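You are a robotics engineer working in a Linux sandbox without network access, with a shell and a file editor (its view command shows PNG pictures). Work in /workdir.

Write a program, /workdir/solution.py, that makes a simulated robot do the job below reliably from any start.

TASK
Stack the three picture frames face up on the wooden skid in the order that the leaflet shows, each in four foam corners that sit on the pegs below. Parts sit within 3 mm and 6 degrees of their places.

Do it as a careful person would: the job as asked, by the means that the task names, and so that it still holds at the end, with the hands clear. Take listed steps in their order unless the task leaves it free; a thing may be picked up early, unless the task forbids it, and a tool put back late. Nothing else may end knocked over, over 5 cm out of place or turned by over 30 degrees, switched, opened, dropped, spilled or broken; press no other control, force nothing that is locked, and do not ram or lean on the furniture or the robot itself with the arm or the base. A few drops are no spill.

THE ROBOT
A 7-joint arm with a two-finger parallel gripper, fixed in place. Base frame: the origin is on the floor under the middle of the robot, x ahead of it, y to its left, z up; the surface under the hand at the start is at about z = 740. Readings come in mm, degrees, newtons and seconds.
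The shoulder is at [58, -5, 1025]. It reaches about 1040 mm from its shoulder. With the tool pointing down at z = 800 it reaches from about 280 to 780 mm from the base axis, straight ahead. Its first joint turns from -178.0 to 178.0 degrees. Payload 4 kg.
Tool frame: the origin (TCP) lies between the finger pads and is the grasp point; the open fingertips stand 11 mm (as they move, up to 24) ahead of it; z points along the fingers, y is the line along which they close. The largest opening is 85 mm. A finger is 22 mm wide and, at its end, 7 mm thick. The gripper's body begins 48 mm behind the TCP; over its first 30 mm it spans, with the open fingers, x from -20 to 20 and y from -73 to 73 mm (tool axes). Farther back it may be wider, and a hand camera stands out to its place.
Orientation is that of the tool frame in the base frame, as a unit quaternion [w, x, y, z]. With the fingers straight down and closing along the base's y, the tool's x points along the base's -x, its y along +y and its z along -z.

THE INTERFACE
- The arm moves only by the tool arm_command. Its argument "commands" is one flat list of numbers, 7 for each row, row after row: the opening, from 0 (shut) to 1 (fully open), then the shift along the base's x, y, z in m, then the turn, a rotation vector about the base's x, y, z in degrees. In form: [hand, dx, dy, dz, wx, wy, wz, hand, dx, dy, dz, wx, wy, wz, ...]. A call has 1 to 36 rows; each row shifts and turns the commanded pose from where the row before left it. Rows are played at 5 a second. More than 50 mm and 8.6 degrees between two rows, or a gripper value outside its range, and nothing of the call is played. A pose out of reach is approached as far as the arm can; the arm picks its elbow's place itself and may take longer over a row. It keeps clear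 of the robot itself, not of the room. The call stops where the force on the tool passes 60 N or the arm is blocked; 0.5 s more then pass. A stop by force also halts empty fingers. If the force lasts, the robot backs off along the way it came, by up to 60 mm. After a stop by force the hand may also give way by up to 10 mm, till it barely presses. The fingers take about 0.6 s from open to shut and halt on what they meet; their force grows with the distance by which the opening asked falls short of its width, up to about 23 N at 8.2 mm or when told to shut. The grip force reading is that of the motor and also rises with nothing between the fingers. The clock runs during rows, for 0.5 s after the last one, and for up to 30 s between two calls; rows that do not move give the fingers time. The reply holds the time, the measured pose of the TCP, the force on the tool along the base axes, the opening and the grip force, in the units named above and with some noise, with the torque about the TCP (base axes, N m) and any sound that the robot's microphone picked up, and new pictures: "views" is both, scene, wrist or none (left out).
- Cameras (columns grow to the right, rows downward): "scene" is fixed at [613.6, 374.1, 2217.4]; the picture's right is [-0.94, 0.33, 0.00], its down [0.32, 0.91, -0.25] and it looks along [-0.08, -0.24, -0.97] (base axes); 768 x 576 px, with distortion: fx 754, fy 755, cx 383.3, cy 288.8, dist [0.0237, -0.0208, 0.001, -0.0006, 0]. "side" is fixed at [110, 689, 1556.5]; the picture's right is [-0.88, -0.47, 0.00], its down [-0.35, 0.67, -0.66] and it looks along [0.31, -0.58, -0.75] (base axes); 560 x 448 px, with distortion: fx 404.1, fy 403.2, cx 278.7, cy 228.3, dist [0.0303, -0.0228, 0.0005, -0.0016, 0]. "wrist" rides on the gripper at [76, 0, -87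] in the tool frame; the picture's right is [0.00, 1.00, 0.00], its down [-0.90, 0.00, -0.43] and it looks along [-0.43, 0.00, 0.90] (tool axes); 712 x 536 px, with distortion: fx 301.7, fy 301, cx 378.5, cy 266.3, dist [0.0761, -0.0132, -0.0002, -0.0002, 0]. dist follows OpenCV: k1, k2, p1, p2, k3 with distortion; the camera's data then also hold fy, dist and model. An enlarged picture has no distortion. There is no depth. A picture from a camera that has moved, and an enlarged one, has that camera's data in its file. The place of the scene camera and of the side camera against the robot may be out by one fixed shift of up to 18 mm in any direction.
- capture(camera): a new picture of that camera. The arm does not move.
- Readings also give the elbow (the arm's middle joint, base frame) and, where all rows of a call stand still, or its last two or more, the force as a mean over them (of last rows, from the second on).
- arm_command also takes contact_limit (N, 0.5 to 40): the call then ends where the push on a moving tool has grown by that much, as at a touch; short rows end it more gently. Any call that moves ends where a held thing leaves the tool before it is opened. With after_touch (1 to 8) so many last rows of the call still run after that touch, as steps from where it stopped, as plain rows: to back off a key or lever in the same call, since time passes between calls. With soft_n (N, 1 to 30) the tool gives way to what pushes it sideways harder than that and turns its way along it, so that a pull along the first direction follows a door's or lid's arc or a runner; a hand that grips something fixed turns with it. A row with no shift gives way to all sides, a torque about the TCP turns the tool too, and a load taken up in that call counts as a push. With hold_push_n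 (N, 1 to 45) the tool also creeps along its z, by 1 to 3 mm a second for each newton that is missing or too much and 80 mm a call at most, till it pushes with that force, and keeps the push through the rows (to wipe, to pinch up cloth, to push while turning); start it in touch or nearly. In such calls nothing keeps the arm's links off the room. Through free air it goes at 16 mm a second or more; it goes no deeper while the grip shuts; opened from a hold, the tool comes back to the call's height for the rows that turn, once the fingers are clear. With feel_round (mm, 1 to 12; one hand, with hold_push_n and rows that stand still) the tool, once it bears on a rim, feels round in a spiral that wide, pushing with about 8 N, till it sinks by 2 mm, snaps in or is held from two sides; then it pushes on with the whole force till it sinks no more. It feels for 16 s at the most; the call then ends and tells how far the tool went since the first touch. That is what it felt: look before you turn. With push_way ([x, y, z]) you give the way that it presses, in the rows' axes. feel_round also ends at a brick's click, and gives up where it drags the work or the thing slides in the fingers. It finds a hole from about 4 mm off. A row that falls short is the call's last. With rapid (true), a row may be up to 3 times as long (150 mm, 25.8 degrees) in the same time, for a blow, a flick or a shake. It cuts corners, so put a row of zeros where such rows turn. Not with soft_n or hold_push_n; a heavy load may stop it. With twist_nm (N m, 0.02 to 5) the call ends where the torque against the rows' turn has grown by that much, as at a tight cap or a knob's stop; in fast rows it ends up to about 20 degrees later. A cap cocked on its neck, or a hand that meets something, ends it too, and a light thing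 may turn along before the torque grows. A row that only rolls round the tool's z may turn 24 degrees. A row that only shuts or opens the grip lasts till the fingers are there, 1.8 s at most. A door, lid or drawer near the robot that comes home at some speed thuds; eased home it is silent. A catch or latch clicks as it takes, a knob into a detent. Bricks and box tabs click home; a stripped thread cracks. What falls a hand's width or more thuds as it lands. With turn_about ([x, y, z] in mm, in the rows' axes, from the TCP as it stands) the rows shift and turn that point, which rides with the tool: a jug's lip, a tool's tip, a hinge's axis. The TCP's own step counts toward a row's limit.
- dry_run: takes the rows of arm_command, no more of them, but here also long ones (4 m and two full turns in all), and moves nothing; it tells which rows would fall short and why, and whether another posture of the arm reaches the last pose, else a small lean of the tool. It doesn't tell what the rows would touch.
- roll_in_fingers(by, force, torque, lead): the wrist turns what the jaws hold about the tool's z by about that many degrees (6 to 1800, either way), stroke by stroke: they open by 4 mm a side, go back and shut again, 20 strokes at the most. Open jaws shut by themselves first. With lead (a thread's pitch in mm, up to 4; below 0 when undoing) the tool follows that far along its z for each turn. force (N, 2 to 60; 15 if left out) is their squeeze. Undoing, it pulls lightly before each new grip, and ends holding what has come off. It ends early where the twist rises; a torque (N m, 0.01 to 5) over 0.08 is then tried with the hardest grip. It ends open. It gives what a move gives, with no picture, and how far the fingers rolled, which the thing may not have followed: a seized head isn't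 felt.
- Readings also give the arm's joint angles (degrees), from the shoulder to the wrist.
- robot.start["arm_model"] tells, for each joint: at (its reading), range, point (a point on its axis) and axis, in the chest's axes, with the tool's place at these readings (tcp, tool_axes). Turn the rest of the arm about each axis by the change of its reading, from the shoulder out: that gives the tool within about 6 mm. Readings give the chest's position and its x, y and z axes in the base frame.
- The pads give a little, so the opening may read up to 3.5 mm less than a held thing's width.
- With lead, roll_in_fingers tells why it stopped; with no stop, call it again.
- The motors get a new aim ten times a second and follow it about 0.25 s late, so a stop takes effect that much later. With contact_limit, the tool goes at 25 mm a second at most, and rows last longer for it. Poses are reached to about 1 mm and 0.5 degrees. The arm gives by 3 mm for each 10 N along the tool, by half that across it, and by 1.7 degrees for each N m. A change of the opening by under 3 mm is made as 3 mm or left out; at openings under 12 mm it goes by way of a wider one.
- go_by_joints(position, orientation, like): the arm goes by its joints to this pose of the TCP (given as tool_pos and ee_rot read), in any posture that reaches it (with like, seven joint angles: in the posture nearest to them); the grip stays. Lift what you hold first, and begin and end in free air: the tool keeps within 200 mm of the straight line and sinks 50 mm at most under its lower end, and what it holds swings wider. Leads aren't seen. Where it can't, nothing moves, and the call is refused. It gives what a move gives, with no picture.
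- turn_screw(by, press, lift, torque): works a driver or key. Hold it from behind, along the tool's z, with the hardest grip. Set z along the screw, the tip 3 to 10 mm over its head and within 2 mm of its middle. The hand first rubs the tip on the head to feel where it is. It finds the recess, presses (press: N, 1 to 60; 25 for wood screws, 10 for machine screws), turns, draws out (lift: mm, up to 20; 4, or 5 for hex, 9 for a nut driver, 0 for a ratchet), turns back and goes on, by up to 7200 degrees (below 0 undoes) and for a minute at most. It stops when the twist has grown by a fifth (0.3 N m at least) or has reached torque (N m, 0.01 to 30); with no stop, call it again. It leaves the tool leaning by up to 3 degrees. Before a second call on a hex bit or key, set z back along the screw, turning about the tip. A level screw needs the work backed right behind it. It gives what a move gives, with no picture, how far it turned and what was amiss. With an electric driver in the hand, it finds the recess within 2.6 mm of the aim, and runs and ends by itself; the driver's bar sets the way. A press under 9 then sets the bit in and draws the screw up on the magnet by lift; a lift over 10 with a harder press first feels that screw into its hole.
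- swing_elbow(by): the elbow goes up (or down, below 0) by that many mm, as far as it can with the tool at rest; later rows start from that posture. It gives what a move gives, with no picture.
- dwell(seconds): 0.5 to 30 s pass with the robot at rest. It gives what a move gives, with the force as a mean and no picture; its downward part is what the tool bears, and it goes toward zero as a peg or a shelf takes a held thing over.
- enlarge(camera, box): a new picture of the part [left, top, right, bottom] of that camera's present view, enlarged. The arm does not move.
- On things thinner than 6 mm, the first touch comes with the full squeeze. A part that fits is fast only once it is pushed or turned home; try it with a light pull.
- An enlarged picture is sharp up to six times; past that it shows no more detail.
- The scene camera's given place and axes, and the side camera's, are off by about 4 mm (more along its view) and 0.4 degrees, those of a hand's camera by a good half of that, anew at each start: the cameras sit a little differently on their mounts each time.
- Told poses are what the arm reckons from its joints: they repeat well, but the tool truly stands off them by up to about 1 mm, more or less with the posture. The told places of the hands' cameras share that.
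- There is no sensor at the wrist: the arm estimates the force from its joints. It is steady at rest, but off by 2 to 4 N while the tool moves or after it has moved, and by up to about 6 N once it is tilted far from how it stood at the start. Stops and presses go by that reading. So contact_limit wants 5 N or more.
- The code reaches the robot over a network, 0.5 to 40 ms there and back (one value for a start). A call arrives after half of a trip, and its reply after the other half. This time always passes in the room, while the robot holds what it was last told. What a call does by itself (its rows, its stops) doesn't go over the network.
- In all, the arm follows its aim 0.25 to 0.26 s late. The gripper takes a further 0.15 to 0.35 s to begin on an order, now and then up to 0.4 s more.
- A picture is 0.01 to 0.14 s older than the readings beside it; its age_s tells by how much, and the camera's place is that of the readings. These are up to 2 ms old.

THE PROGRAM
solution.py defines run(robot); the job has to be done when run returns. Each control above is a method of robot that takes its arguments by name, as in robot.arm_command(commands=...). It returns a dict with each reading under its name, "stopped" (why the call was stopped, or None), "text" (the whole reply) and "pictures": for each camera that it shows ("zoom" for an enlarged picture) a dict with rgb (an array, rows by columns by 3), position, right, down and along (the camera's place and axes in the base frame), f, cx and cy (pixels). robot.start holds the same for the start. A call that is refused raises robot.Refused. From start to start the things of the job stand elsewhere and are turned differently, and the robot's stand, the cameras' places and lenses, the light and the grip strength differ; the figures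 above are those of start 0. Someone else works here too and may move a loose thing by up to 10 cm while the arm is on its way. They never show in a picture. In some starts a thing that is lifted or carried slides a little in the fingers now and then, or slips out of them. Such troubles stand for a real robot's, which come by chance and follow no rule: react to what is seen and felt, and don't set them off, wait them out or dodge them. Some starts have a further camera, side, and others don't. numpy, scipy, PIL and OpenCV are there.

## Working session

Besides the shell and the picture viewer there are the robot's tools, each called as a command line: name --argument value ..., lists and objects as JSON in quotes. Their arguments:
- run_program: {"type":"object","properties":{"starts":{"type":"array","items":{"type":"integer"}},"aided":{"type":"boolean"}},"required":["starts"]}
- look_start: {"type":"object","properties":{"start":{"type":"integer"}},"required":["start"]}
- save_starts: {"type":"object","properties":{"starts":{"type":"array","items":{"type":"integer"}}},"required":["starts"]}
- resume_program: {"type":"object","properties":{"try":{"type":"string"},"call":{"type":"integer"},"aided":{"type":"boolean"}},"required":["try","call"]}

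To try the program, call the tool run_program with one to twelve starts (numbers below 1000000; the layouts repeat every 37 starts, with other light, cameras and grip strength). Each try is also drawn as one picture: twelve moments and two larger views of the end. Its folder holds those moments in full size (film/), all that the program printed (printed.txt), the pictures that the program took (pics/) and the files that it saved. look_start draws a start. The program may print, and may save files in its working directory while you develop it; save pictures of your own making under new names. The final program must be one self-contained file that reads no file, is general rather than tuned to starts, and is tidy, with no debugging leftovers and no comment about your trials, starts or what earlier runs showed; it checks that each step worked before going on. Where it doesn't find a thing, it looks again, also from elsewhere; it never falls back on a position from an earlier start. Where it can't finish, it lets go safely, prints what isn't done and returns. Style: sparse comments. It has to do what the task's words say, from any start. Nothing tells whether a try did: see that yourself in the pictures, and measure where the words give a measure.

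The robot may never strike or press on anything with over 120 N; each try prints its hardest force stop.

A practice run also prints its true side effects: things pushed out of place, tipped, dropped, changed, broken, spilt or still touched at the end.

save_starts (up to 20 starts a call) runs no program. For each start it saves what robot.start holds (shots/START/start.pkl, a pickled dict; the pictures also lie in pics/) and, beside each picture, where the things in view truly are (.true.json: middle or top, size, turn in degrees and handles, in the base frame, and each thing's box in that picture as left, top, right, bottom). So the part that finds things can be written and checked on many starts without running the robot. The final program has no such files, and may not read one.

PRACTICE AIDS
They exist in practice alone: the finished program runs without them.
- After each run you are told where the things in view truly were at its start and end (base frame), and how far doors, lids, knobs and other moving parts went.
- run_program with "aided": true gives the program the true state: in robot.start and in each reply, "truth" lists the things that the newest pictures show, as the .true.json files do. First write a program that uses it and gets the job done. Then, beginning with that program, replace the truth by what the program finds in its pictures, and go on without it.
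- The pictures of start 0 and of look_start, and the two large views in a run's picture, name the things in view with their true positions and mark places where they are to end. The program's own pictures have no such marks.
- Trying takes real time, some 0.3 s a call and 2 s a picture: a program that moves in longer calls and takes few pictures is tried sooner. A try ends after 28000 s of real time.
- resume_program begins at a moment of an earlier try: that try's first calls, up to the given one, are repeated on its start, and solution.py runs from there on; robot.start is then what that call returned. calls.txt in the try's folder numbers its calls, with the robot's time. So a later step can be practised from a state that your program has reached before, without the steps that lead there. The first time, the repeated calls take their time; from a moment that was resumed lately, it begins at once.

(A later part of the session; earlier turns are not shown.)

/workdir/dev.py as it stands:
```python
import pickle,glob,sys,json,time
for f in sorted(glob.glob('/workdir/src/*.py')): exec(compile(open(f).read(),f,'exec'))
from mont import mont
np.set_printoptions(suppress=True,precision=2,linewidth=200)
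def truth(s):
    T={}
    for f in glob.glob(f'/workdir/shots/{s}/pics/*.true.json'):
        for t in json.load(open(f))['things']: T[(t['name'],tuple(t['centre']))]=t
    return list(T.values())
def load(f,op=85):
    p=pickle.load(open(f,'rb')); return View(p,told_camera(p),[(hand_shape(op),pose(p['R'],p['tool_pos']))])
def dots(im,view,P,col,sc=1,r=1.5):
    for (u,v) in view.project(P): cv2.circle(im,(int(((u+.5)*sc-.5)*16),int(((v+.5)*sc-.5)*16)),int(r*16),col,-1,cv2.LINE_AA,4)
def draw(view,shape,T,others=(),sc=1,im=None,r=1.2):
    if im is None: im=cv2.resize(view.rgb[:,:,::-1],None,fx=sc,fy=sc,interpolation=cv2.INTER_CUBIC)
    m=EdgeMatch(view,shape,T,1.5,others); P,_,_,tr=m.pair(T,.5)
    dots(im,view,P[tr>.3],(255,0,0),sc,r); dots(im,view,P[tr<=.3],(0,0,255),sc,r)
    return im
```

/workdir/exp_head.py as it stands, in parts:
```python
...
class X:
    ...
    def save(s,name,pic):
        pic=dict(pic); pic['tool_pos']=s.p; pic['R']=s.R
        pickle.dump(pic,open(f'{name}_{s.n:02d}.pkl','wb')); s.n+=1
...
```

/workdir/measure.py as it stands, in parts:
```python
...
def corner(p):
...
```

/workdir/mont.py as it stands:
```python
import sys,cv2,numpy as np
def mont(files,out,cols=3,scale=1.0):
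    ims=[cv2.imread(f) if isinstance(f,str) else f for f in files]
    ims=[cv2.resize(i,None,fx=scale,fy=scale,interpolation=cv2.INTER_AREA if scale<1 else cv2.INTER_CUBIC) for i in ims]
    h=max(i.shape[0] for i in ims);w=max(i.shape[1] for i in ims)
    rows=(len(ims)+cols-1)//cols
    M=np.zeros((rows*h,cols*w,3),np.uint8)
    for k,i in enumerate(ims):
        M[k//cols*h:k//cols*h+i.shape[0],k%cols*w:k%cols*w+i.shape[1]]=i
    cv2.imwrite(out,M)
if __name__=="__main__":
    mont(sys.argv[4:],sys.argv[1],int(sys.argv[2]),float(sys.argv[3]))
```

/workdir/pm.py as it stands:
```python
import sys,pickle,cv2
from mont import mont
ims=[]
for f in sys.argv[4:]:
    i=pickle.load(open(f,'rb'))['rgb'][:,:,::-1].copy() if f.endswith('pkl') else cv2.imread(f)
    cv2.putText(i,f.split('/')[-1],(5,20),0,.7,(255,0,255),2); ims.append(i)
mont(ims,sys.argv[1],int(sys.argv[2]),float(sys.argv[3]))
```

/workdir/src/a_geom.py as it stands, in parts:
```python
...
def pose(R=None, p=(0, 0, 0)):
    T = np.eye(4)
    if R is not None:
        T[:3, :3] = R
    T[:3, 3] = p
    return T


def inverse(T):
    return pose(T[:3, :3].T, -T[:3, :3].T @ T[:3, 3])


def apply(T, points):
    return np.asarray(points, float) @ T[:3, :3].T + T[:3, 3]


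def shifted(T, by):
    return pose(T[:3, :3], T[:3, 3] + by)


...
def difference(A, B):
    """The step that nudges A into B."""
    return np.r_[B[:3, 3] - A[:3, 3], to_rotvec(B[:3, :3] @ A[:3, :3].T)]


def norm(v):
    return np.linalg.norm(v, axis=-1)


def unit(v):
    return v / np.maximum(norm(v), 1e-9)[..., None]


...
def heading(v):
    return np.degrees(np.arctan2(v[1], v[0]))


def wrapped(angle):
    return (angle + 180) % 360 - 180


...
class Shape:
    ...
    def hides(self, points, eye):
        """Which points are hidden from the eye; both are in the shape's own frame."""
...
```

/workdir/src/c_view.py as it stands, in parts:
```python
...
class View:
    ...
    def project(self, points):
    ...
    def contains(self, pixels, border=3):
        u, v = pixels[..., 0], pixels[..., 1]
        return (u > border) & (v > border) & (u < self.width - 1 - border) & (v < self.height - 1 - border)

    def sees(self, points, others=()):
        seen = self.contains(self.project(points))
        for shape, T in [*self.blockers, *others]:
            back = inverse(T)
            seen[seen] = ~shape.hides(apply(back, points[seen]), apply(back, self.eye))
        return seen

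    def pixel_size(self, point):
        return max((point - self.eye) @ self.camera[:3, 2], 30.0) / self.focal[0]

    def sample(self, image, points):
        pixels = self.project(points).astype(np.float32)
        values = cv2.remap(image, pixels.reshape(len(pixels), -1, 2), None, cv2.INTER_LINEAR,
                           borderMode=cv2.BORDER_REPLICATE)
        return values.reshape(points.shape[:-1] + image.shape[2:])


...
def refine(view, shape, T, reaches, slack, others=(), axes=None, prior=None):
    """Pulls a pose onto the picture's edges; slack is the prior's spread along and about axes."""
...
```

View /workdir/v/a.png

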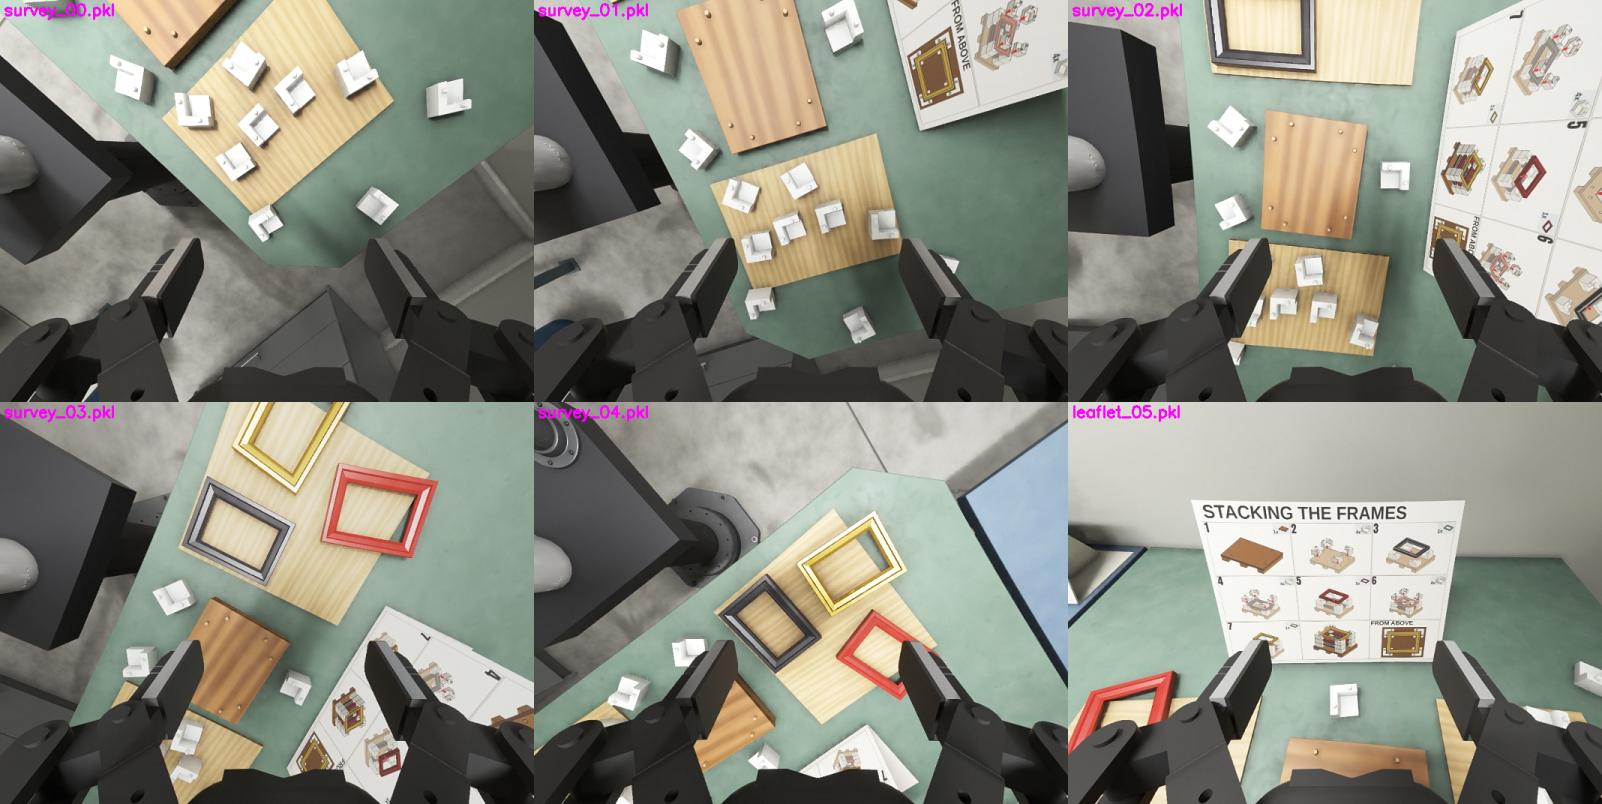

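```bash
cd /workdir; python3 -c "
from dev import *
for s in range(12):
    st=pickle.load(open(f'shots/{s}/start.pkl','rb')); T=truth(s)
    sk=[t for t in T if 'skid' in t['name']][0]
    az=lambda c: round(heading(np.array(c[:2])-[60,0])); r=lambda c: round(norm(np.array(c[:2])-[60,0]))
    C=[t['centre'] for t in T if 'corner' in t['name']]; F=[t['centre'] for t in T if 'frame' in t['name']]
    print(s,'tool',az(st['tool_pos']),r(st['tool_pos']),round(st['tool_pos'][2]),'skid',az(sk['centre']),r(sk['centre']),sk['yaw'],len(C),'az',min(map(az,C)),max(map(az,C)),'r',sorted(map(r,C))[:2],sorted(map(r,C))[-4:],'F',[(az(c),r(c)) for c in F])
print(st['arm_model'])
"; python3 pm.py v/a.png 3 0.8 shots/0/pics/*side.png shots/1/pics/*scene.png shots/3/pics/*scene.png shots/5/pics/*scene.png shots/7/pics/*scene.png shots/9/pics/*scene.png
```

```text
0 tool -35 447 989 skid 2 409 -92.0 12 az -56 19 r [271, 285] [557, 610, 655, 754] F [(37, 406), (38, 640), (54, 539)]
1 tool 64 428 1053 skid 45 514 -47.0 12 az 3 56 r [370, 370] [675, 682, 687, 762] F [(73, 477), (71, 666), (88, 579)]
2 tool 22 415 1042 skid -5 392 -87.0 12 az -57 1 r [264, 374] [577, 594, 754, 801] F [(30, 367), (26, 553), (52, 515)]
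3 tool -13 412 1063 skid 35 457 -147.0 12 az -12 19 r [444, 509] [699, 729, 787, 890] F [(62, 424), (68, 628), (90, 507)]
4 tool -5 484 1001 skid 4 476 2.0 12 az -45 21 r [287, 347] [631, 632, 661, 785] F [(38, 433), (37, 704), (57, 554)]
5 tool 90 456 1061 skid 52 454 -48.0 12 az 1 64 r [305, 359] [599, 618, 626, 787] F [(84, 440), (80, 712), (94, 614)]
6 tool 15 401 1049 skid 46 470 -45.0 12 az -4 46 r [310, 457] [638, 675, 684, 747] F [(80, 482), (76, 686), (96, 575)]
7 tool 1 400 1073 skid 57 528 -54.0 12 az 3 49 r [362, 368] [606, 698, 753, 847] F [(80, 548), (78, 733), (95, 661)]
8 tool 49 386 1038 skid 48 535 -45.0 12 az -1 48 r [367, 377] [677, 703, 740, 841] F [(72, 503), (70, 691), (90, 603)]
9 tool 75 441 1084 skid 47 461 -40.0 12 az -3 56 r [302, 312] [615, 616, 647, 800] F [(77, 445), (74, 624), (91, 545)]
10 tool 78 444 1066 skid 53 519 -39.0 12 az -1 62 r [329, 342] [602, 627, 659, 686] F [(80, 489), (84, 737), (93, 586)]
11 tool -37 494 1042 skid 23 442 -92.0 12 az -44 35 r [228, 281] [524, 548, 556, 749] F [(52, 517), (46, 736), (64, 664)]
{'at': [-21.99, 26.7, 24.34, 74.09, -10.71, 81.47, -134.15], 'range': [[-175.0, 175.0], [-126.0, 126.0], [-175.0, 175.0], [2.0, 145.0], [-175.0, 175.0], [-117.0, 117.0], [-175.0, 175.0]], 'point': [[60.0, 0.0, -128.4], [58.0, -5.0, 0.0], [143.3, -46.3, 187.9], [235.3, -77.2, 374.7], [383.8, -220.0, 342.5], [457.2, -294.7, 326.7], [457.0, -294.7, 159.3]], 'axis': [[0.0, 0.0, 1.0], [0.3745, 0.9272, 0.0], [-0.4167, 0.1683, -0.8933], [0.6826, 0.7069, -0.1852], [-0.6916, 0.7068, 0.1489], [0.7146, 0.6995, -0.0014], [0.0014, 0.0006, 1.0]], 'slides': [False, False, False, False, False, False, False], 'tcp': [456.8, -294.8, 17.2], 'tool_axes': [[-1.0, -0.0041, 0.0014], [-0.0041, 1.0, -0.0006], [-0.0014, -0.0006, -1.0]]}
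```

View /workdir/v/a.png

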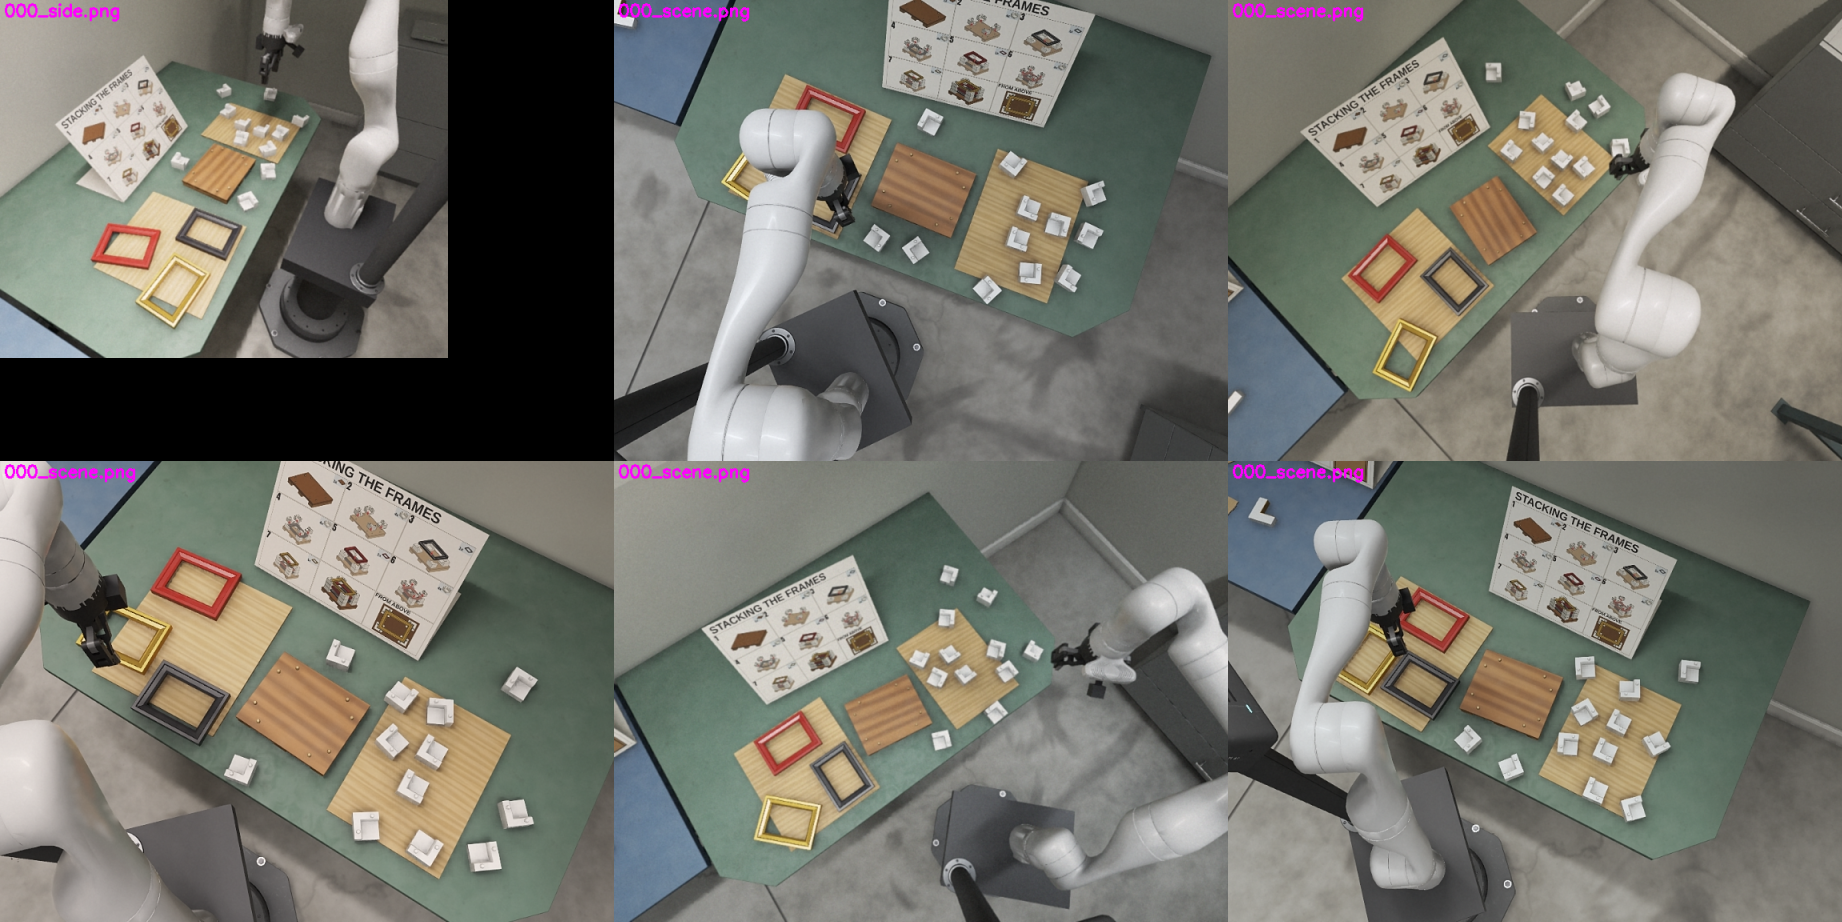

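```bash
cd /workdir; cat > src/d_find.py <<'EOF'
# ---------------------------------------------------------------- finding things

class EdgePlan:
    """A picture's edges, laid onto level planes round a centre, by height and direction."""

    BINS = 12

    def __init__(self, view, centre, cells, cell):
        self.view, self.cell = view, cell
        steps = np.arange(-cells, cells + 1) * cell
        self.grid = np.stack([*np.meshgrid(steps + centre[0], steps + centre[1], indexing="ij"),
                              np.zeros((len(steps),) * 2)], axis=-1)
        self.tones = cv2.GaussianBlur(view.tones, (0, 0), max(0.5, 0.35 * cell / view.pixel_size(centre)))
        self.fields, self.responses = {}, {}

    def field(self, height):
        if height not in self.fields:
            plan = self.view.sample(self.tones, self.grid + UP * height)
            slope = cv2.Sobel(plan, -1, 0, 1, scale=0.25) + 1j * cv2.Sobel(plan, -1, 1, 0, scale=0.25)
            doubled = (slope * slope).sum(axis=2)
            self.fields[height] = doubled / (np.abs(doubled) + 0.05 ** 2)
        return self.fields[height]

    def response(self, height, direction):
        if (height, direction) not in self.responses:
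            aligned = -(self.field(height) * np.exp(-2j * np.pi * direction / self.BINS)).real
            self.responses[height, direction] = (aligned * np.abs(aligned)).astype(np.float32)
        return self.responses[height, direction]


def search(view, shape, guesses, span, cell, count):
    """The best poses among the guesses, each shifted over the table by up to span."""
    centre = apply(guesses[0], shape.middle)
    inner, margin = int(span / cell), int(1.2 * shape.radius / cell) + 2
    plan = EdgePlan(view, centre, inner + margin, cell)
    size = 2 * inner + 1
    found = []
    for T in guesses:
        keep = ~shape.hides(shape.points, apply(inverse(T), view.eye))
        points, tangents = apply(T, shape.points[keep]), shape.tangents[keep] @ T[:3, :3].T
        rays = (points - view.eye) / (points - view.eye)[:, 2:]
        heights = np.round(points[:, 2] / cell / 1.5) * cell * 1.5
        points += rays * (heights - points[:, 2])[:, None]
        tangents -= rays * tangents[:, 2:]
        directions = np.round(np.arctan2(tangents[:, 1], tangents[:, 0]) / np.pi * plan.BINS) % plan.BINS
        places = (np.round((points - centre)[:, :2] / cell).astype(int) + margin).clip(0, 2 * margin)
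        score = np.zeros((size, size), np.float32)
        for (i, j), height, direction, weight in zip(places, heights, directions, shape.weights[keep]):
            score += plan.response(height, direction)[i:i + size, j:j + size] * float(weight)
        score /= shape.weights[keep].sum()
        peaks = np.argwhere(score >= cv2.dilate(score, np.ones((9, 9))))
        for i, j in peaks[np.argsort(-score[tuple(peaks.T)])[:count]]:
            found.append((score[i, j], shifted(T, [(i - inner) * cell, (j - inner) * cell, 0])))
    best = []
    for score, T in sorted(found, key=lambda item: -item[0]):
        steps = [difference(T, other) for _, other in best]
        if all(norm(step[:3]) > 4 * cell or norm(step[3:]) > 20 for step in steps):
            best.append((score, T))
        if len(best) == count:
            break
    return best


def turned(T, angles, about=(0, 0, 0)):
    """T turned about the vertical through one of its points, once for each angle."""
    pivot = apply(T, about)
    return [pose(rot("z", angle), pivot) @ shifted(T, -pivot) for angle in angles]


def chroma(rgb):
    logs = np.log(np.asarray(rgb, np.float32) + 8)
    return logs[..., 0] - logs[..., 1], logs[..., 2] - logs[..., 1]


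def whiteness(view):
    red, blue = chroma(cv2.GaussianBlur(view.rgb, (0, 0), 1.2))
    return np.exp(-(red ** 2 + blue ** 2) / (2 * 0.055 ** 2)) * (view.rgb[..., 1] > 45)


def white_spots(view, centre, span, height):
    """Places of white patches as wide as a corner."""
    cell = 4.0
    steps = np.arange(-span, span + 1, cell)
    grid = np.stack([*np.meshgrid(steps + centre[0], steps + centre[1]), np.full((len(steps),) * 2, height)], axis=-1)
    white = view.sample(whiteness(view).astype(np.float32), grid) * view.contains(view.project(grid))
    near, far = (cv2.GaussianBlur(white, (0, 0), width / cell) for width in (14, 35))
    stand_out = near - far
    peaks = (stand_out >= cv2.dilate(stand_out, np.ones((9, 9)))) & (stand_out > 0.08) & (near > 0.3)
    spots = grid[peaks][np.argsort(-stand_out[peaks])]
    return spots[view.sees(spots)]
EOF
cat > t2.py <<'EOF'
from dev import *
import time
for s in map(int,sys.argv[1:]):
    Tr=[t for t in truth(s) if 'corner' in t['name']]; C=np.array([t['centre'] for t in Tr]); best=np.zeros(12); fp=[]; t0=time.time(); ns=0; wrong=[]
    for f in sorted(glob.glob(f'data/{s}/survey*')):
        v=load(f)
        for p in white_spots(v,v.eye,500,763):
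            if not 200<norm(p[:2]-[60,0])<1000: continue
            ns+=1
            c=search(v,CORNER,turned(pose(p=[*p[:2],743]),range(0,360,10)),18,2.0,3)
            fits=[refine(v,CORNER,T,(5,3,2),[10,10,3,4,4,10]) for sc,T in c]
            k=np.argmax([f_.support for f_ in fits]); F=fits[k]
            d=norm(C[:,:2]-F.T[:2,3]); i=d.argmin()
            if d[i]<12 and abs(wrapped(heading(F.T[:,0])-Tr[i]['yaw']))<8: best[i]=max(best[i],F.support*min(1,F.share/.4))
            elif d[i]<30: wrong.append((round(F.support,2),round(F.share,2),round(float(c[0][0]),2)))
            else: fp.append((round(F.support,2),round(F.share,2),round(float(c[0][0]),2)))
    print(s,ns,round(time.time()-t0,1),best,'\n  wrong',[tuple(map(float,x)) for x in sorted(wrong)[::-1][:4]],'fp',[tuple(map(float,x)) for x in sorted(fp)[::-1][:4]])
EOF
export OMP_NUM_THREADS=1; python3 t2.py 0 1 2 3 4 5 > v/o1.txt & python3 t2.py 6 7 8 9 10 11 > v/o2.txt; wait; cat v/o1.txt v/o2.txt
```

```text
0 115 9.2 [0.61 0.7  0.6  0.57 0.6  0.57 0.61 0.58 0.44 0.55 0.6  0.73] 
  wrong [] fp [(0.4, 0.69, 0.37), (0.39, 0.72, 0.39), (0.38, 0.66, 0.26), (0.37, 0.68, 0.37)]
1 75 5.9 [0.63 0.67 0.69 0.63 0.67 0.65 0.54 0.62 0.62 0.67 0.65 0.68] 
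  wrong [] fp [(0.4, 0.68, 0.44), (0.39, 0.68, 0.41), (0.37, 0.72, 0.35), (0.36, 0.68, 0.34)]
2 112 8.8 [0.52 0.53 0.63 0.65 0.55 0.59 0.61 0.69 0.58 0.69 0.59 0.59] 
  wrong [] fp [(0.51, 0.27, 0.24), (0.48, 0.65, 0.36), (0.44, 0.6, 0.4), (0.43, 0.52, 0.28)]
3 53 4.2 [0.31 0.36 0.33 0.29 0.36 0.43 0.48 0.42 0.42 0.38 0.32 0.49] 
  wrong [] fp [(0.38, 0.71, 0.37), (0.35, 0.58, 0.37), (0.33, 0.68, 0.35), (0.3, 0.72, 0.32)]
4 124 9.4 [0.62 0.68 0.66 0.71 0.59 0.63 0.66 0.69 0.74 0.66 0.63 0.58] 
  wrong [] fp [(0.47, 0.69, 0.29), (0.42, 0.59, 0.32), (0.41, 0.72, 0.43), (0.4, 0.68, 0.31)]
5 135 10.5 [0.56 0.61 0.62 0.69 0.53 0.56 0.57 0.55 0.65 0.6  0.5  0.53] 
  wrong [] fp [(0.43, 0.71, 0.42), (0.41, 0.71, 0.29), (0.41, 0.6, 0.38), (0.4, 0.47, 0.3)]
6 109 8.5 [0.59 0.4  0.51 0.43 0.52 0.53 0.52 0.51 0.65 0.56 0.59 0.53] 
  wrong [] fp [(0.48, 0.45, 0.3), (0.46, 0.36, 0.19), (0.41, 0.69, 0.4), (0.4, 0.69, 0.35)]
7 126 9.8 [0.55 0.52 0.49 0.37 0.35 0.45 0.4  0.6  0.51 0.35 0.58 0.48] 
  wrong [(0.4, 0.58, 0.58)] fp [(0.5, 0.38, 0.24), (0.42, 0.27, 0.32), (0.37, 0.45, 0.25), (0.36, 0.65, 0.23)]
8 129 10.2 [0.56 0.46 0.48 0.42 0.53 0.53 0.5  0.37 0.55 0.5  0.48 0.58] 
  wrong [(0.23, 0.48, 0.29)] fp [(0.49, 0.37, 0.3), (0.45, 0.55, 0.44), (0.45, 0.29, 0.25), (0.44, 0.52, 0.26)]
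9 110 8.6 [0.58 0.51 0.56 0.57 0.6  0.53 0.5  0.56 0.45 0.52 0.64 0.48] 
  wrong [] fp [(0.44, 0.43, 0.26), (0.38, 0.68, 0.42), (0.38, 0.6, 0.4), (0.38, 0.43, 0.32)]
10 119 9.4 [0.65 0.56 0.53 0.42 0.55 0.58 0.52 0.46 0.58 0.53 0.59 0.59] 
  wrong [(0.59, 0.33, 0.3)] fp [(0.42, 0.49, 0.22), (0.41, 0.72, 0.32), (0.4, 0.71, 0.34), (0.38, 0.67, 0.35)]
11 49 3.8 [0.61 0.57 0.62 0.63 0.59 0.57 0.63 0.6  0.58 0.67 0.57 0.68] 
  wrong [] fp [(0.4, 0.68, 0.44), (0.36, 0.58, 0.3), (0.34, 0.59, 0.33), (0.31, 0.68, 0.25)]
```

```bash
cd /workdir; cat >> src/d_find.py <<'EOF'


def outline(view, shape, T, grown=0.0):
    """A mask of the pixels that the shape's hull covers."""
    spokes = unit(shape.vertices - shape.middle)
    pixels = view.project(apply(T, shape.vertices + grown * spokes))
    mask = np.zeros((view.height, view.width), np.uint8)
    cv2.fillConvexPoly(mask, cv2.convexHull(pixels.round().astype(np.int32)), 1)
    return mask > 0
EOF
cat > t2.py <<'EOF'
from dev import *
import time
rows=[]
for s in map(int,sys.argv[2:]):
    Tr=[t for t in truth(s) if 'corner' in t['name']]; C=np.array([t['centre'] for t in Tr])
    for n,f in enumerate(sorted(glob.glob(f'data/{s}/survey*'))):
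        v=load(f); W=whiteness(v)
        for p in white_spots(v,v.eye,500,763):
            if not 200<norm(p[:2]-[60,0])<1000: continue
            c=search(v,CORNER,turned(pose(p=[*p[:2],743]),range(0,360,10)),18,2.0,3)
            fits=[refine(v,CORNER,T,(5,3,2),[10,10,3,4,4,10]) for sc,T in c]
            k=np.argmax([f_.support for f_ in fits]); F=fits[k]
            d=norm(C[:,:2]-F.T[:2,3]); i=d.argmin()
            ok=1 if d[i]<12 and abs(wrapped(heading(F.T[:,0])-Tr[i]['yaw']))<8 else -1 if d[i]<30 else 0
            a,b,cc=[outline(v,CORNER,F.T,g) for g in (-5,5,15)]
            if a.sum()<5: continue
            rows.append((s,n,ok,i,c[k][0],F.support,F.share,W[a].mean(),W[cc&~b].mean(),v.tones[a][:,0].mean()-v.tones[cc&~b][:,0].mean(),*v.project(F.T[:3,3]),norm(F.T[:3,3]-v.eye)))
np.save(sys.argv[1],rows)
EOF
export OMP_NUM_THREADS=1; python3 t2.py v/r1 0 1 2 3 4 5 & python3 t2.py v/r2 6 7 8 9 10 11; wait; cat > t3.py <<'EOF'
from dev import *
r=np.vstack([np.load('v/r1.npy'),np.load('v/r2.npy')])
r=r[r[:,6]>.5]
for ok in (1,0,-1):
    x=r[r[:,2]==ok]; print(ok,len(x)); print(np.percentile(x[:,4:10],[0,2,10,50,90,98,100],axis=0))
x=r[r[:,2]==0]; print(x[np.argsort(-(x[:,7]-x[:,8]))[:10]])
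x=r[r[:,2]==1]; print(x[np.argsort((x[:,7]-x[:,8]))[:15]])
print(r[r[:,2]==-1])
EOF
python3 t3.py; python3 pm.py v/a.png 2 1 data/3/survey_01.pkl data/7/survey_01.pkl data/8/survey_01.pkl data/6/survey_01.pkl
```

```text
1 324
[[0.32 0.23 0.5  0.26 0.   0.02]
 [0.42 0.3  0.51 0.35 0.   0.14]
 [0.51 0.36 0.53 0.47 0.   0.21]
 [0.58 0.51 0.68 0.8  0.   0.35]
 [0.66 0.63 0.72 0.92 0.11 0.52]
 [0.7  0.68 0.73 0.95 0.21 0.66]
 [0.74 0.73 0.73 0.98 0.33 0.76]]
0 707
[[ 0.    0.    0.5   0.16  0.01 -0.6 ]
 [ 0.02  0.01  0.51  0.24  0.09 -0.32]
 [ 0.08  0.05  0.55  0.31  0.12 -0.2 ]
 [ 0.2   0.2   0.68  0.63  0.4   0.05]
 [ 0.31  0.34  0.72  0.93  0.77  0.35]
 [ 0.38  0.4   0.73  0.98  0.94  0.54]
 [ 0.43  0.48  0.73  0.99  0.99  0.82]]
-1 1
[[0.54 0.4  0.58 0.89 0.   0.48]
 [0.54 0.4  0.58 0.89 0.   0.48]
 [0.54 0.4  0.58 0.89 0.   0.48]
 [0.54 0.4  0.58 0.89 0.   0.48]
 [0.54 0.4  0.58 0.89 0.   0.48]
 [0.54 0.4  0.58 0.89 0.   0.48]
 [0.54 0.4  0.58 0.89 0.   0.48]]
[[  5.     3.     0.     1.     0.23   0.24   0.69   0.76   0.12   0.31 239.73 227.28 469.65]
 [  5.     1.     0.     4.     0.27   0.36   0.68   0.88   0.26   0.08 209.42 238.8  491.  ]
 [  8.     1.     0.     3.     0.35   0.39   0.58   0.98   0.39   0.42 585.53  31.92 521.45]
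 [  7.     3.     0.     3.     0.24   0.32   0.57   0.89   0.3    0.34 619.52 354.38 607.88]
 [  8.     3.     0.     3.     0.42   0.45   0.55   0.99   0.42   0.48 564.62 336.37 551.73]
 [  5.     4.     0.     1.     0.28   0.29   0.71   0.94   0.38   0.4  236.39 229.98 473.  ]
 [  8.     0.     0.     4.     0.42   0.41   0.72   0.95   0.39   0.79 162.15 148.56 510.08]
 [  0.     3.     0.     0.     0.25   0.27   0.72   0.77   0.21   0.06 204.13 145.81 486.49]
 [  2.     4.     0.     2.     0.22   0.27   0.62   0.92   0.38   0.13 530.43  42.03 494.58]
 [  0.     3.     0.     2.     0.35   0.39   0.72   0.93   0.39   0.21 519.31 292.17 494.03]]
[[ 11.     2.     1.     6.     0.71   0.54   0.68   0.26   0.     0.18 299.92 393.39 544.76]
 [ 11.     2.     1.     7.     0.54   0.59   0.68   0.26   0.     0.39 376.08 384.43 520.33]
 [  3.     2.     1.     6.     0.55   0.3    0.68   0.29   0.     0.17 422.55 402.14 541.52]
 [ 11.     1.     1.    10.     0.47   0.36   0.71   0.35   0.06   0.26 195.89 255.45 507.23]
 [ 11.     3.     1.     0.     0.56   0.51   0.52   0.4    0.1    0.36 215.91 314.32 521.23]
 [ 11.     1.     1.    11.     0.5    0.5    0.7    0.3    0.     0.33 383.08 338.84 481.37]
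 [  3.     2.     1.     5.     0.59   0.35   0.71   0.35   0.05   0.18 372.72 407.06 541.52]
 [  1.     2.     1.     6.     0.53   0.47   0.68   0.33   0.01   0.29 417.57 399.72 537.16]
 [ 11.     1.     1.     9.     0.63   0.56   0.71   0.34   0.01   0.35 320.29 383.18 528.06]
 [  1.     2.     1.     5.     0.62   0.56   0.59   0.34   0.     0.28 367.45 396.88 530.4 ]
 [  3.     2.     1.     4.     0.59   0.32   0.59   0.35   0.     0.2  333.16 425.89 569.33]
 [  3.     2.     1.     3.     0.61   0.29   0.71   0.35   0.     0.3  448.49 350.34 498.6 ]
 [ 11.     0.     1.    10.     0.54   0.48   0.68   0.37   0.02   0.62 185.3  185.76 500.39]
 [ 11.     2.     1.    10.     0.43   0.54   0.71   0.41   0.05   0.21 177.03 312.   549.89]
 [  1.     1.     1.     2.     0.58   0.68   0.68   0.39   0.01   0.4  419.14 359.42 499.97]]
[[  7.     0.    -1.     9.     0.54   0.4    0.58   0.89   0.     0.48 439.22 194.39 432.82]]
```

View /workdir/v/a.png

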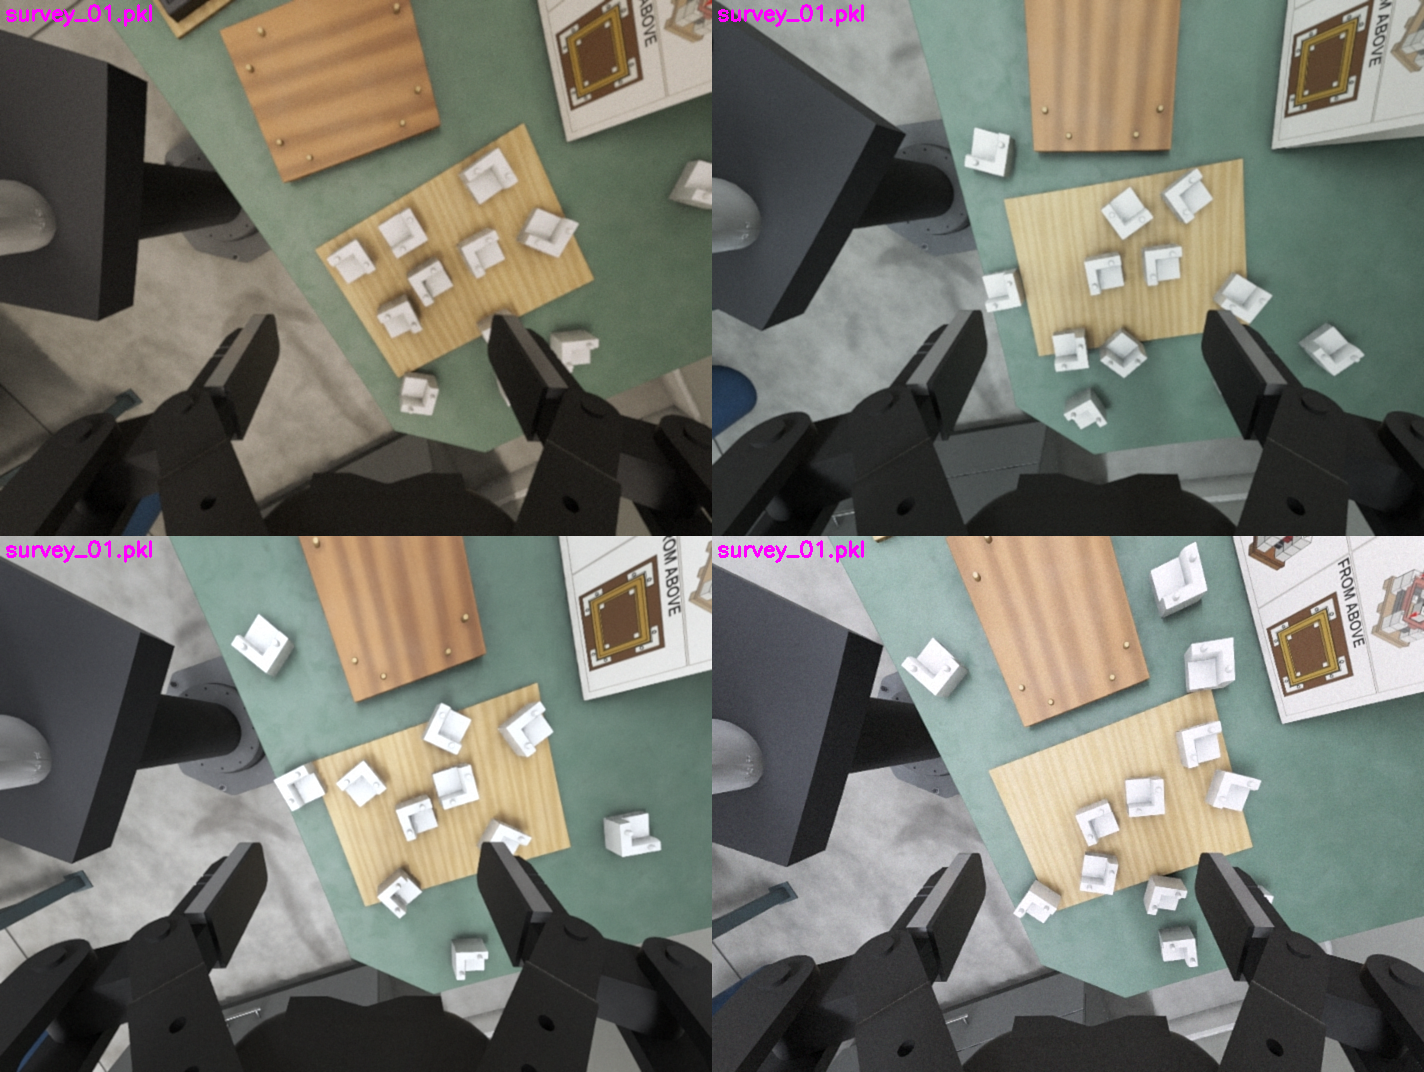

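```bash
cd /workdir; cat > t2.py <<'EOF'
from dev import *
import time
def spots(view, centre, span, height):
    cell = 4.0
    steps = np.arange(-span, span + 1, cell)
    grid = np.stack([*np.meshgrid(steps + centre[0], steps + centre[1]), np.full((len(steps),) * 2, height)], axis=-1)
    pale = view.sample(np.log(view.rgb.min(axis=2).astype(np.float32)+20), grid)
    near, far = (cv2.GaussianBlur(pale, (0, 0), width / cell) for width in (13, 26))
    stand_out = near - far
    peaks = (stand_out >= cv2.dilate(stand_out, np.ones((9, 9)))) & (stand_out > 0.03)
    sp = grid[peaks]; k=view.sees(sp); return sp[k],stand_out[peaks][k]
for s in range(12):
    Tr=[t for t in truth(s) if 'corner' in t['name']]; C=np.array([t['centre'] for t in Tr]); out=[]; ns=0
    for n,f in enumerate(sorted(glob.glob(f'data/{s}/survey*'))):
        v=load(f); P,val=spots(v,v.eye,500,763); r=norm(P[:,:2]-[60,0]); k=(r>200)&(r<1000); P=P[k]; val=val[k]; ns+=len(P)
        for c in C:
            if v.sees(c+box((-30,30),(-30,30),(0,))).all() and norm(c[:2]-v.eye[:2])<470:
                d=norm(P[:,:2]-c[:2]); out.append((d.min(),val[d.argmin()]))
    out=np.array(out); print(s,ns,len(out),np.sort(out[:,0])[-4:],np.sort(out[:,1])[:4])
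EOF
python3 t2.py
cat > t4.py <<'EOF'
from dev import *
import time
for s in map(int,sys.argv[1:]):
  for name,shape,z in (('frame',FRAME,745),('skid',SKID,767)):
    Tr=[t for t in truth(s) if name in t['name']]; C=np.array([t['centre'] for t in Tr]); res=[[] for t in Tr]; fp=[]; t0=time.time()
    for n,f in enumerate(sorted(glob.glob(f'data/{s}/survey*'))):
        v=load(f)
        for sc,T in search(v,shape,turned(pose(p=[*v.eye[:2],z]),range(0,180,3)),330,3.0,5):
            F=refine(v,shape,T,(8,4,2),[10,10,3,2,2,5])
            d=norm(C[:,:2]-F.T[:2,3]); i=d.argmin(); e=[round(float(x),2) for x in (sc,F.support,F.share)]
            if d[i]<8 and abs(wrapped(2*(heading(F.T[:,0])-Tr[i]['yaw'])))<6: res[i].append(e)
            else: fp.append(e)
    print(s,name,round(time.time()-t0,1),[sorted(r)[::-1][:2] for r in res],'FP',sorted(fp)[::-1][:2],sorted(fp,key=lambda e:-e[1])[:1])
EOF
export OMP_NUM_THREADS=1; python3 t4.py 0 1 2 3 4 5 > v/o1.txt & python3 t4.py 6 7 8 9 10 11 > v/o2.txt; wait; cat v/o1.txt v/o2.txt
```

```text
0 190 26 [ 9.23 11.64 14.1  22.17] [0.14 0.16 0.16 0.17]
1 192 23 [ 8.61  8.89  8.98 11.11] [0.19 0.2  0.22 0.22]
2 187 25 [11.85 12.22 13.1  20.64] [0.12 0.14 0.14 0.15]
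3 192 22 [ 9.74 10.18 14.56 17.94] [0.19 0.2  0.2  0.22]
4 193 25 [ 6.58  7.69 10.11 12.03] [0.2  0.2  0.21 0.22]
5 200 28 [11.14 16.14 20.08 22.72] [0.17 0.17 0.17 0.18]
6 193 23 [11.17 13.84 15.96 15.97] [0.13 0.15 0.15 0.15]
7 183 22 [ 6.2   7.18 12.16 12.76] [0.18 0.19 0.19 0.2 ]
8 184 22 [13.34 13.89 15.59 16.3 ] [0.15 0.17 0.17 0.18]
9 191 26 [10.02 11.11 12.28 21.95] [0.17 0.2  0.2  0.21]
10 187 25 [ 7.    9.96 11.57 21.84] [0.13 0.14 0.14 0.14]
11 198 26 [13.3  15.21 19.02 67.7 ] [0.14 0.17 0.19 0.2 ]
0 frame 3.3 [[[0.87, 0.61, 0.88], [0.86, 0.61, 0.88]], [[0.84, 0.49, 0.9], [0.59, 0.49, 0.62]], [[0.83, 0.59, 0.88], [0.55, 0.57, 0.56]]] FP [[0.46, 0.23, 0.56], [0.44, 0.44, 0.48]] [[0.44, 0.44, 0.48]]
0 skid 2.1 [[[0.69, 0.53, 0.96], [0.53, 0.63, 0.78]]] FP [[0.46, 0.3, 0.66], [0.43, 0.37, 0.96]] [[0.32, 0.45, 0.72]]
1 frame 3.4 [[[0.85, 0.62, 0.85], [0.83, 0.46, 0.9]], [[0.86, 0.5, 0.88], [0.67, 0.26, 0.69]], [[0.83, 0.59, 0.84], [0.83, 0.52, 0.86]]] FP [[0.6, 0.41, 0.73], [0.45, 0.2, 0.77]] [[0.6, 0.41, 0.73]]
1 skid 1.9 [[[0.66, 0.43, 0.96], [0.65, 0.46, 0.93]]] FP [[0.45, 0.35, 0.96], [0.4, 0.37, 0.96]] [[0.35, 0.46, 0.45]]
2 frame 3.4 [[[0.83, 0.67, 0.88], [0.79, 0.63, 0.86]], [[0.85, 0.56, 0.84], [0.84, 0.51, 0.9]], [[0.76, 0.67, 0.85]]] FP [[0.41, 0.19, 0.79], [0.38, 0.19, 0.87]] [[0.36, 0.22, 0.84]]
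2 skid 2.1 [[[0.66, 0.62, 0.95], [0.59, 0.72, 0.73]]] FP [[0.43, 0.42, 0.96], [0.41, 0.33, 0.93]] [[0.32, 0.51, 0.55]]
3 frame 3.5 [[[0.87, 0.43, 0.87], [0.83, 0.32, 0.84]], [[0.86, 0.26, 0.87], [0.66, 0.13, 0.71]], [[0.81, 0.35, 0.85], [0.58, 0.39, 0.45]]] FP [[0.45, 0.11, 0.86], [0.44, 0.18, 0.86]] [[0.4, 0.19, 0.9]]
3 skid 2.1 [[[0.71, 0.16, 0.96], [0.58, 0.27, 0.76]]] FP [[0.42, 0.14, 0.93], [0.4, 0.2, 0.96]] [[0.35, 0.43, 0.71]]
4 frame 3.7 [[[0.81, 0.58, 0.88], [0.79, 0.62, 0.85]], [[0.86, 0.49, 0.9], [0.41, 0.51, 0.46]], [[0.87, 0.66, 0.84], [0.49, 0.52, 0.47]]] FP [[0.46, 0.21, 0.83], [0.42, 0.43, 0.43]] [[0.42, 0.43, 0.43]]
4 skid 2.1 [[[0.68, 0.56, 0.96], [0.66, 0.65, 0.9]]] FP [[0.47, 0.27, 0.96], [0.4, 0.23, 0.87]] [[0.39, 0.44, 0.76]]
5 frame 3.5 [[[0.78, 0.48, 0.84], [0.77, 0.44, 0.9]], [[0.82, 0.46, 0.9], [0.45, 0.44, 0.46]], [[0.79, 0.45, 0.86], [0.76, 0.57, 0.79]]] FP [[0.47, 0.16, 0.24], [0.43, 0.15, 0.87]] [[0.41, 0.33, 0.48]]
5 skid 2.1 [[[0.69, 0.4, 0.96], [0.6, 0.45, 0.82]]] FP [[0.47, 0.34, 0.65], [0.44, 0.2, 0.62]] [[0.32, 0.6, 0.26]]
6 frame 3.1 [[[0.85, 0.52, 0.9], [0.81, 0.52, 0.85]], [[0.85, 0.42, 0.9], [0.43, 0.48, 0.53]], [[0.85, 0.51, 0.9], [0.5, 0.52, 0.5]]] FP [[0.43, 0.19, 0.88], [0.42, 0.04, 0.15]] [[0.36, 0.33, 0.64]]
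6 skid 2.0 [[[0.75, 0.46, 0.96], [0.73, 0.38, 0.96]]] FP [[0.44, 0.21, 0.96], [0.42, 0.23, 0.96]] [[0.37, 0.43, 0.74]]
7 frame 3.4 [[[0.88, 0.43, 0.88], [0.66, 0.47, 0.68]], [[0.82, 0.31, 0.8], [0.5, 0.36, 0.49]], [[0.88, 0.45, 0.9], [0.63, 0.3, 0.69]]] FP [[0.84, 0.38, 0.9], [0.63, 0.22, 0.4]] [[0.84, 0.38, 0.9]]
7 skid 2.0 [[[0.68, 0.29, 0.9], [0.68, 0.24, 0.96]]] FP [[0.43, 0.26, 0.96], [0.43, 0.25, 0.96]] [[0.36, 0.4, 0.77]]
8 frame 3.3 [[[0.84, 0.48, 0.84], [0.79, 0.36, 0.9]], [[0.84, 0.37, 0.87], [0.53, 0.37, 0.46]], [[0.8, 0.49, 0.86], [0.79, 0.38, 0.9]]] FP [[0.66, 0.19, 0.69], [0.48, 0.26, 0.46]] [[0.48, 0.26, 0.46]]
8 skid 2.1 [[[0.72, 0.33, 0.96], [0.71, 0.35, 0.92]]] FP [[0.44, 0.34, 0.96], [0.42, 0.28, 0.96]] [[0.3, 0.49, 0.03]]
9 frame 3.4 [[[0.78, 0.41, 0.9], [0.77, 0.45, 0.85]], [[0.84, 0.41, 0.88], [0.79, 0.34, 0.85]], [[0.83, 0.41, 0.88], [0.81, 0.48, 0.87]]] FP [[0.46, 0.2, 0.88], [0.45, 0.09, 0.73]] [[0.36, 0.27, 0.88]]
9 skid 2.3 [[[0.69, 0.4, 0.96], [0.68, 0.35, 0.96]]] FP [[0.45, 0.4, 0.85], [0.43, 0.33, 0.96]] [[0.39, 0.48, 0.53]]
10 frame 3.4 [[[0.85, 0.58, 0.85], [0.81, 0.45, 0.9]], [[0.83, 0.51, 0.9]], [[0.85, 0.49, 0.88], [0.72, 0.44, 0.84]]] FP [[0.43, 0.39, 0.71], [0.38, 0.39, 0.84]] [[0.43, 0.39, 0.71]]
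10 skid 2.1 [[[0.68, 0.39, 0.92], [0.66, 0.4, 0.96]]] FP [[0.41, 0.3, 0.96], [0.41, 0.24, 0.96]] [[0.31, 0.45, 0.71]]
11 frame 3.5 [[[0.84, 0.65, 0.85], [0.82, 0.62, 0.86]], [[0.78, 0.44, 0.9], [0.44, 0.61, 0.38]], [[0.78, 0.6, 0.81], [0.66, 0.51, 0.74]]] FP [[0.48, 0.36, 0.57], [0.43, 0.19, 0.77]] [[0.48, 0.36, 0.57]]
11 skid 2.2 [[[0.65, 0.55, 0.96], [0.56, 0.46, 0.74]]] FP [[0.48, 0.44, 0.96], [0.42, 0.31, 0.96]] [[0.33, 0.54, 0.61]]
```

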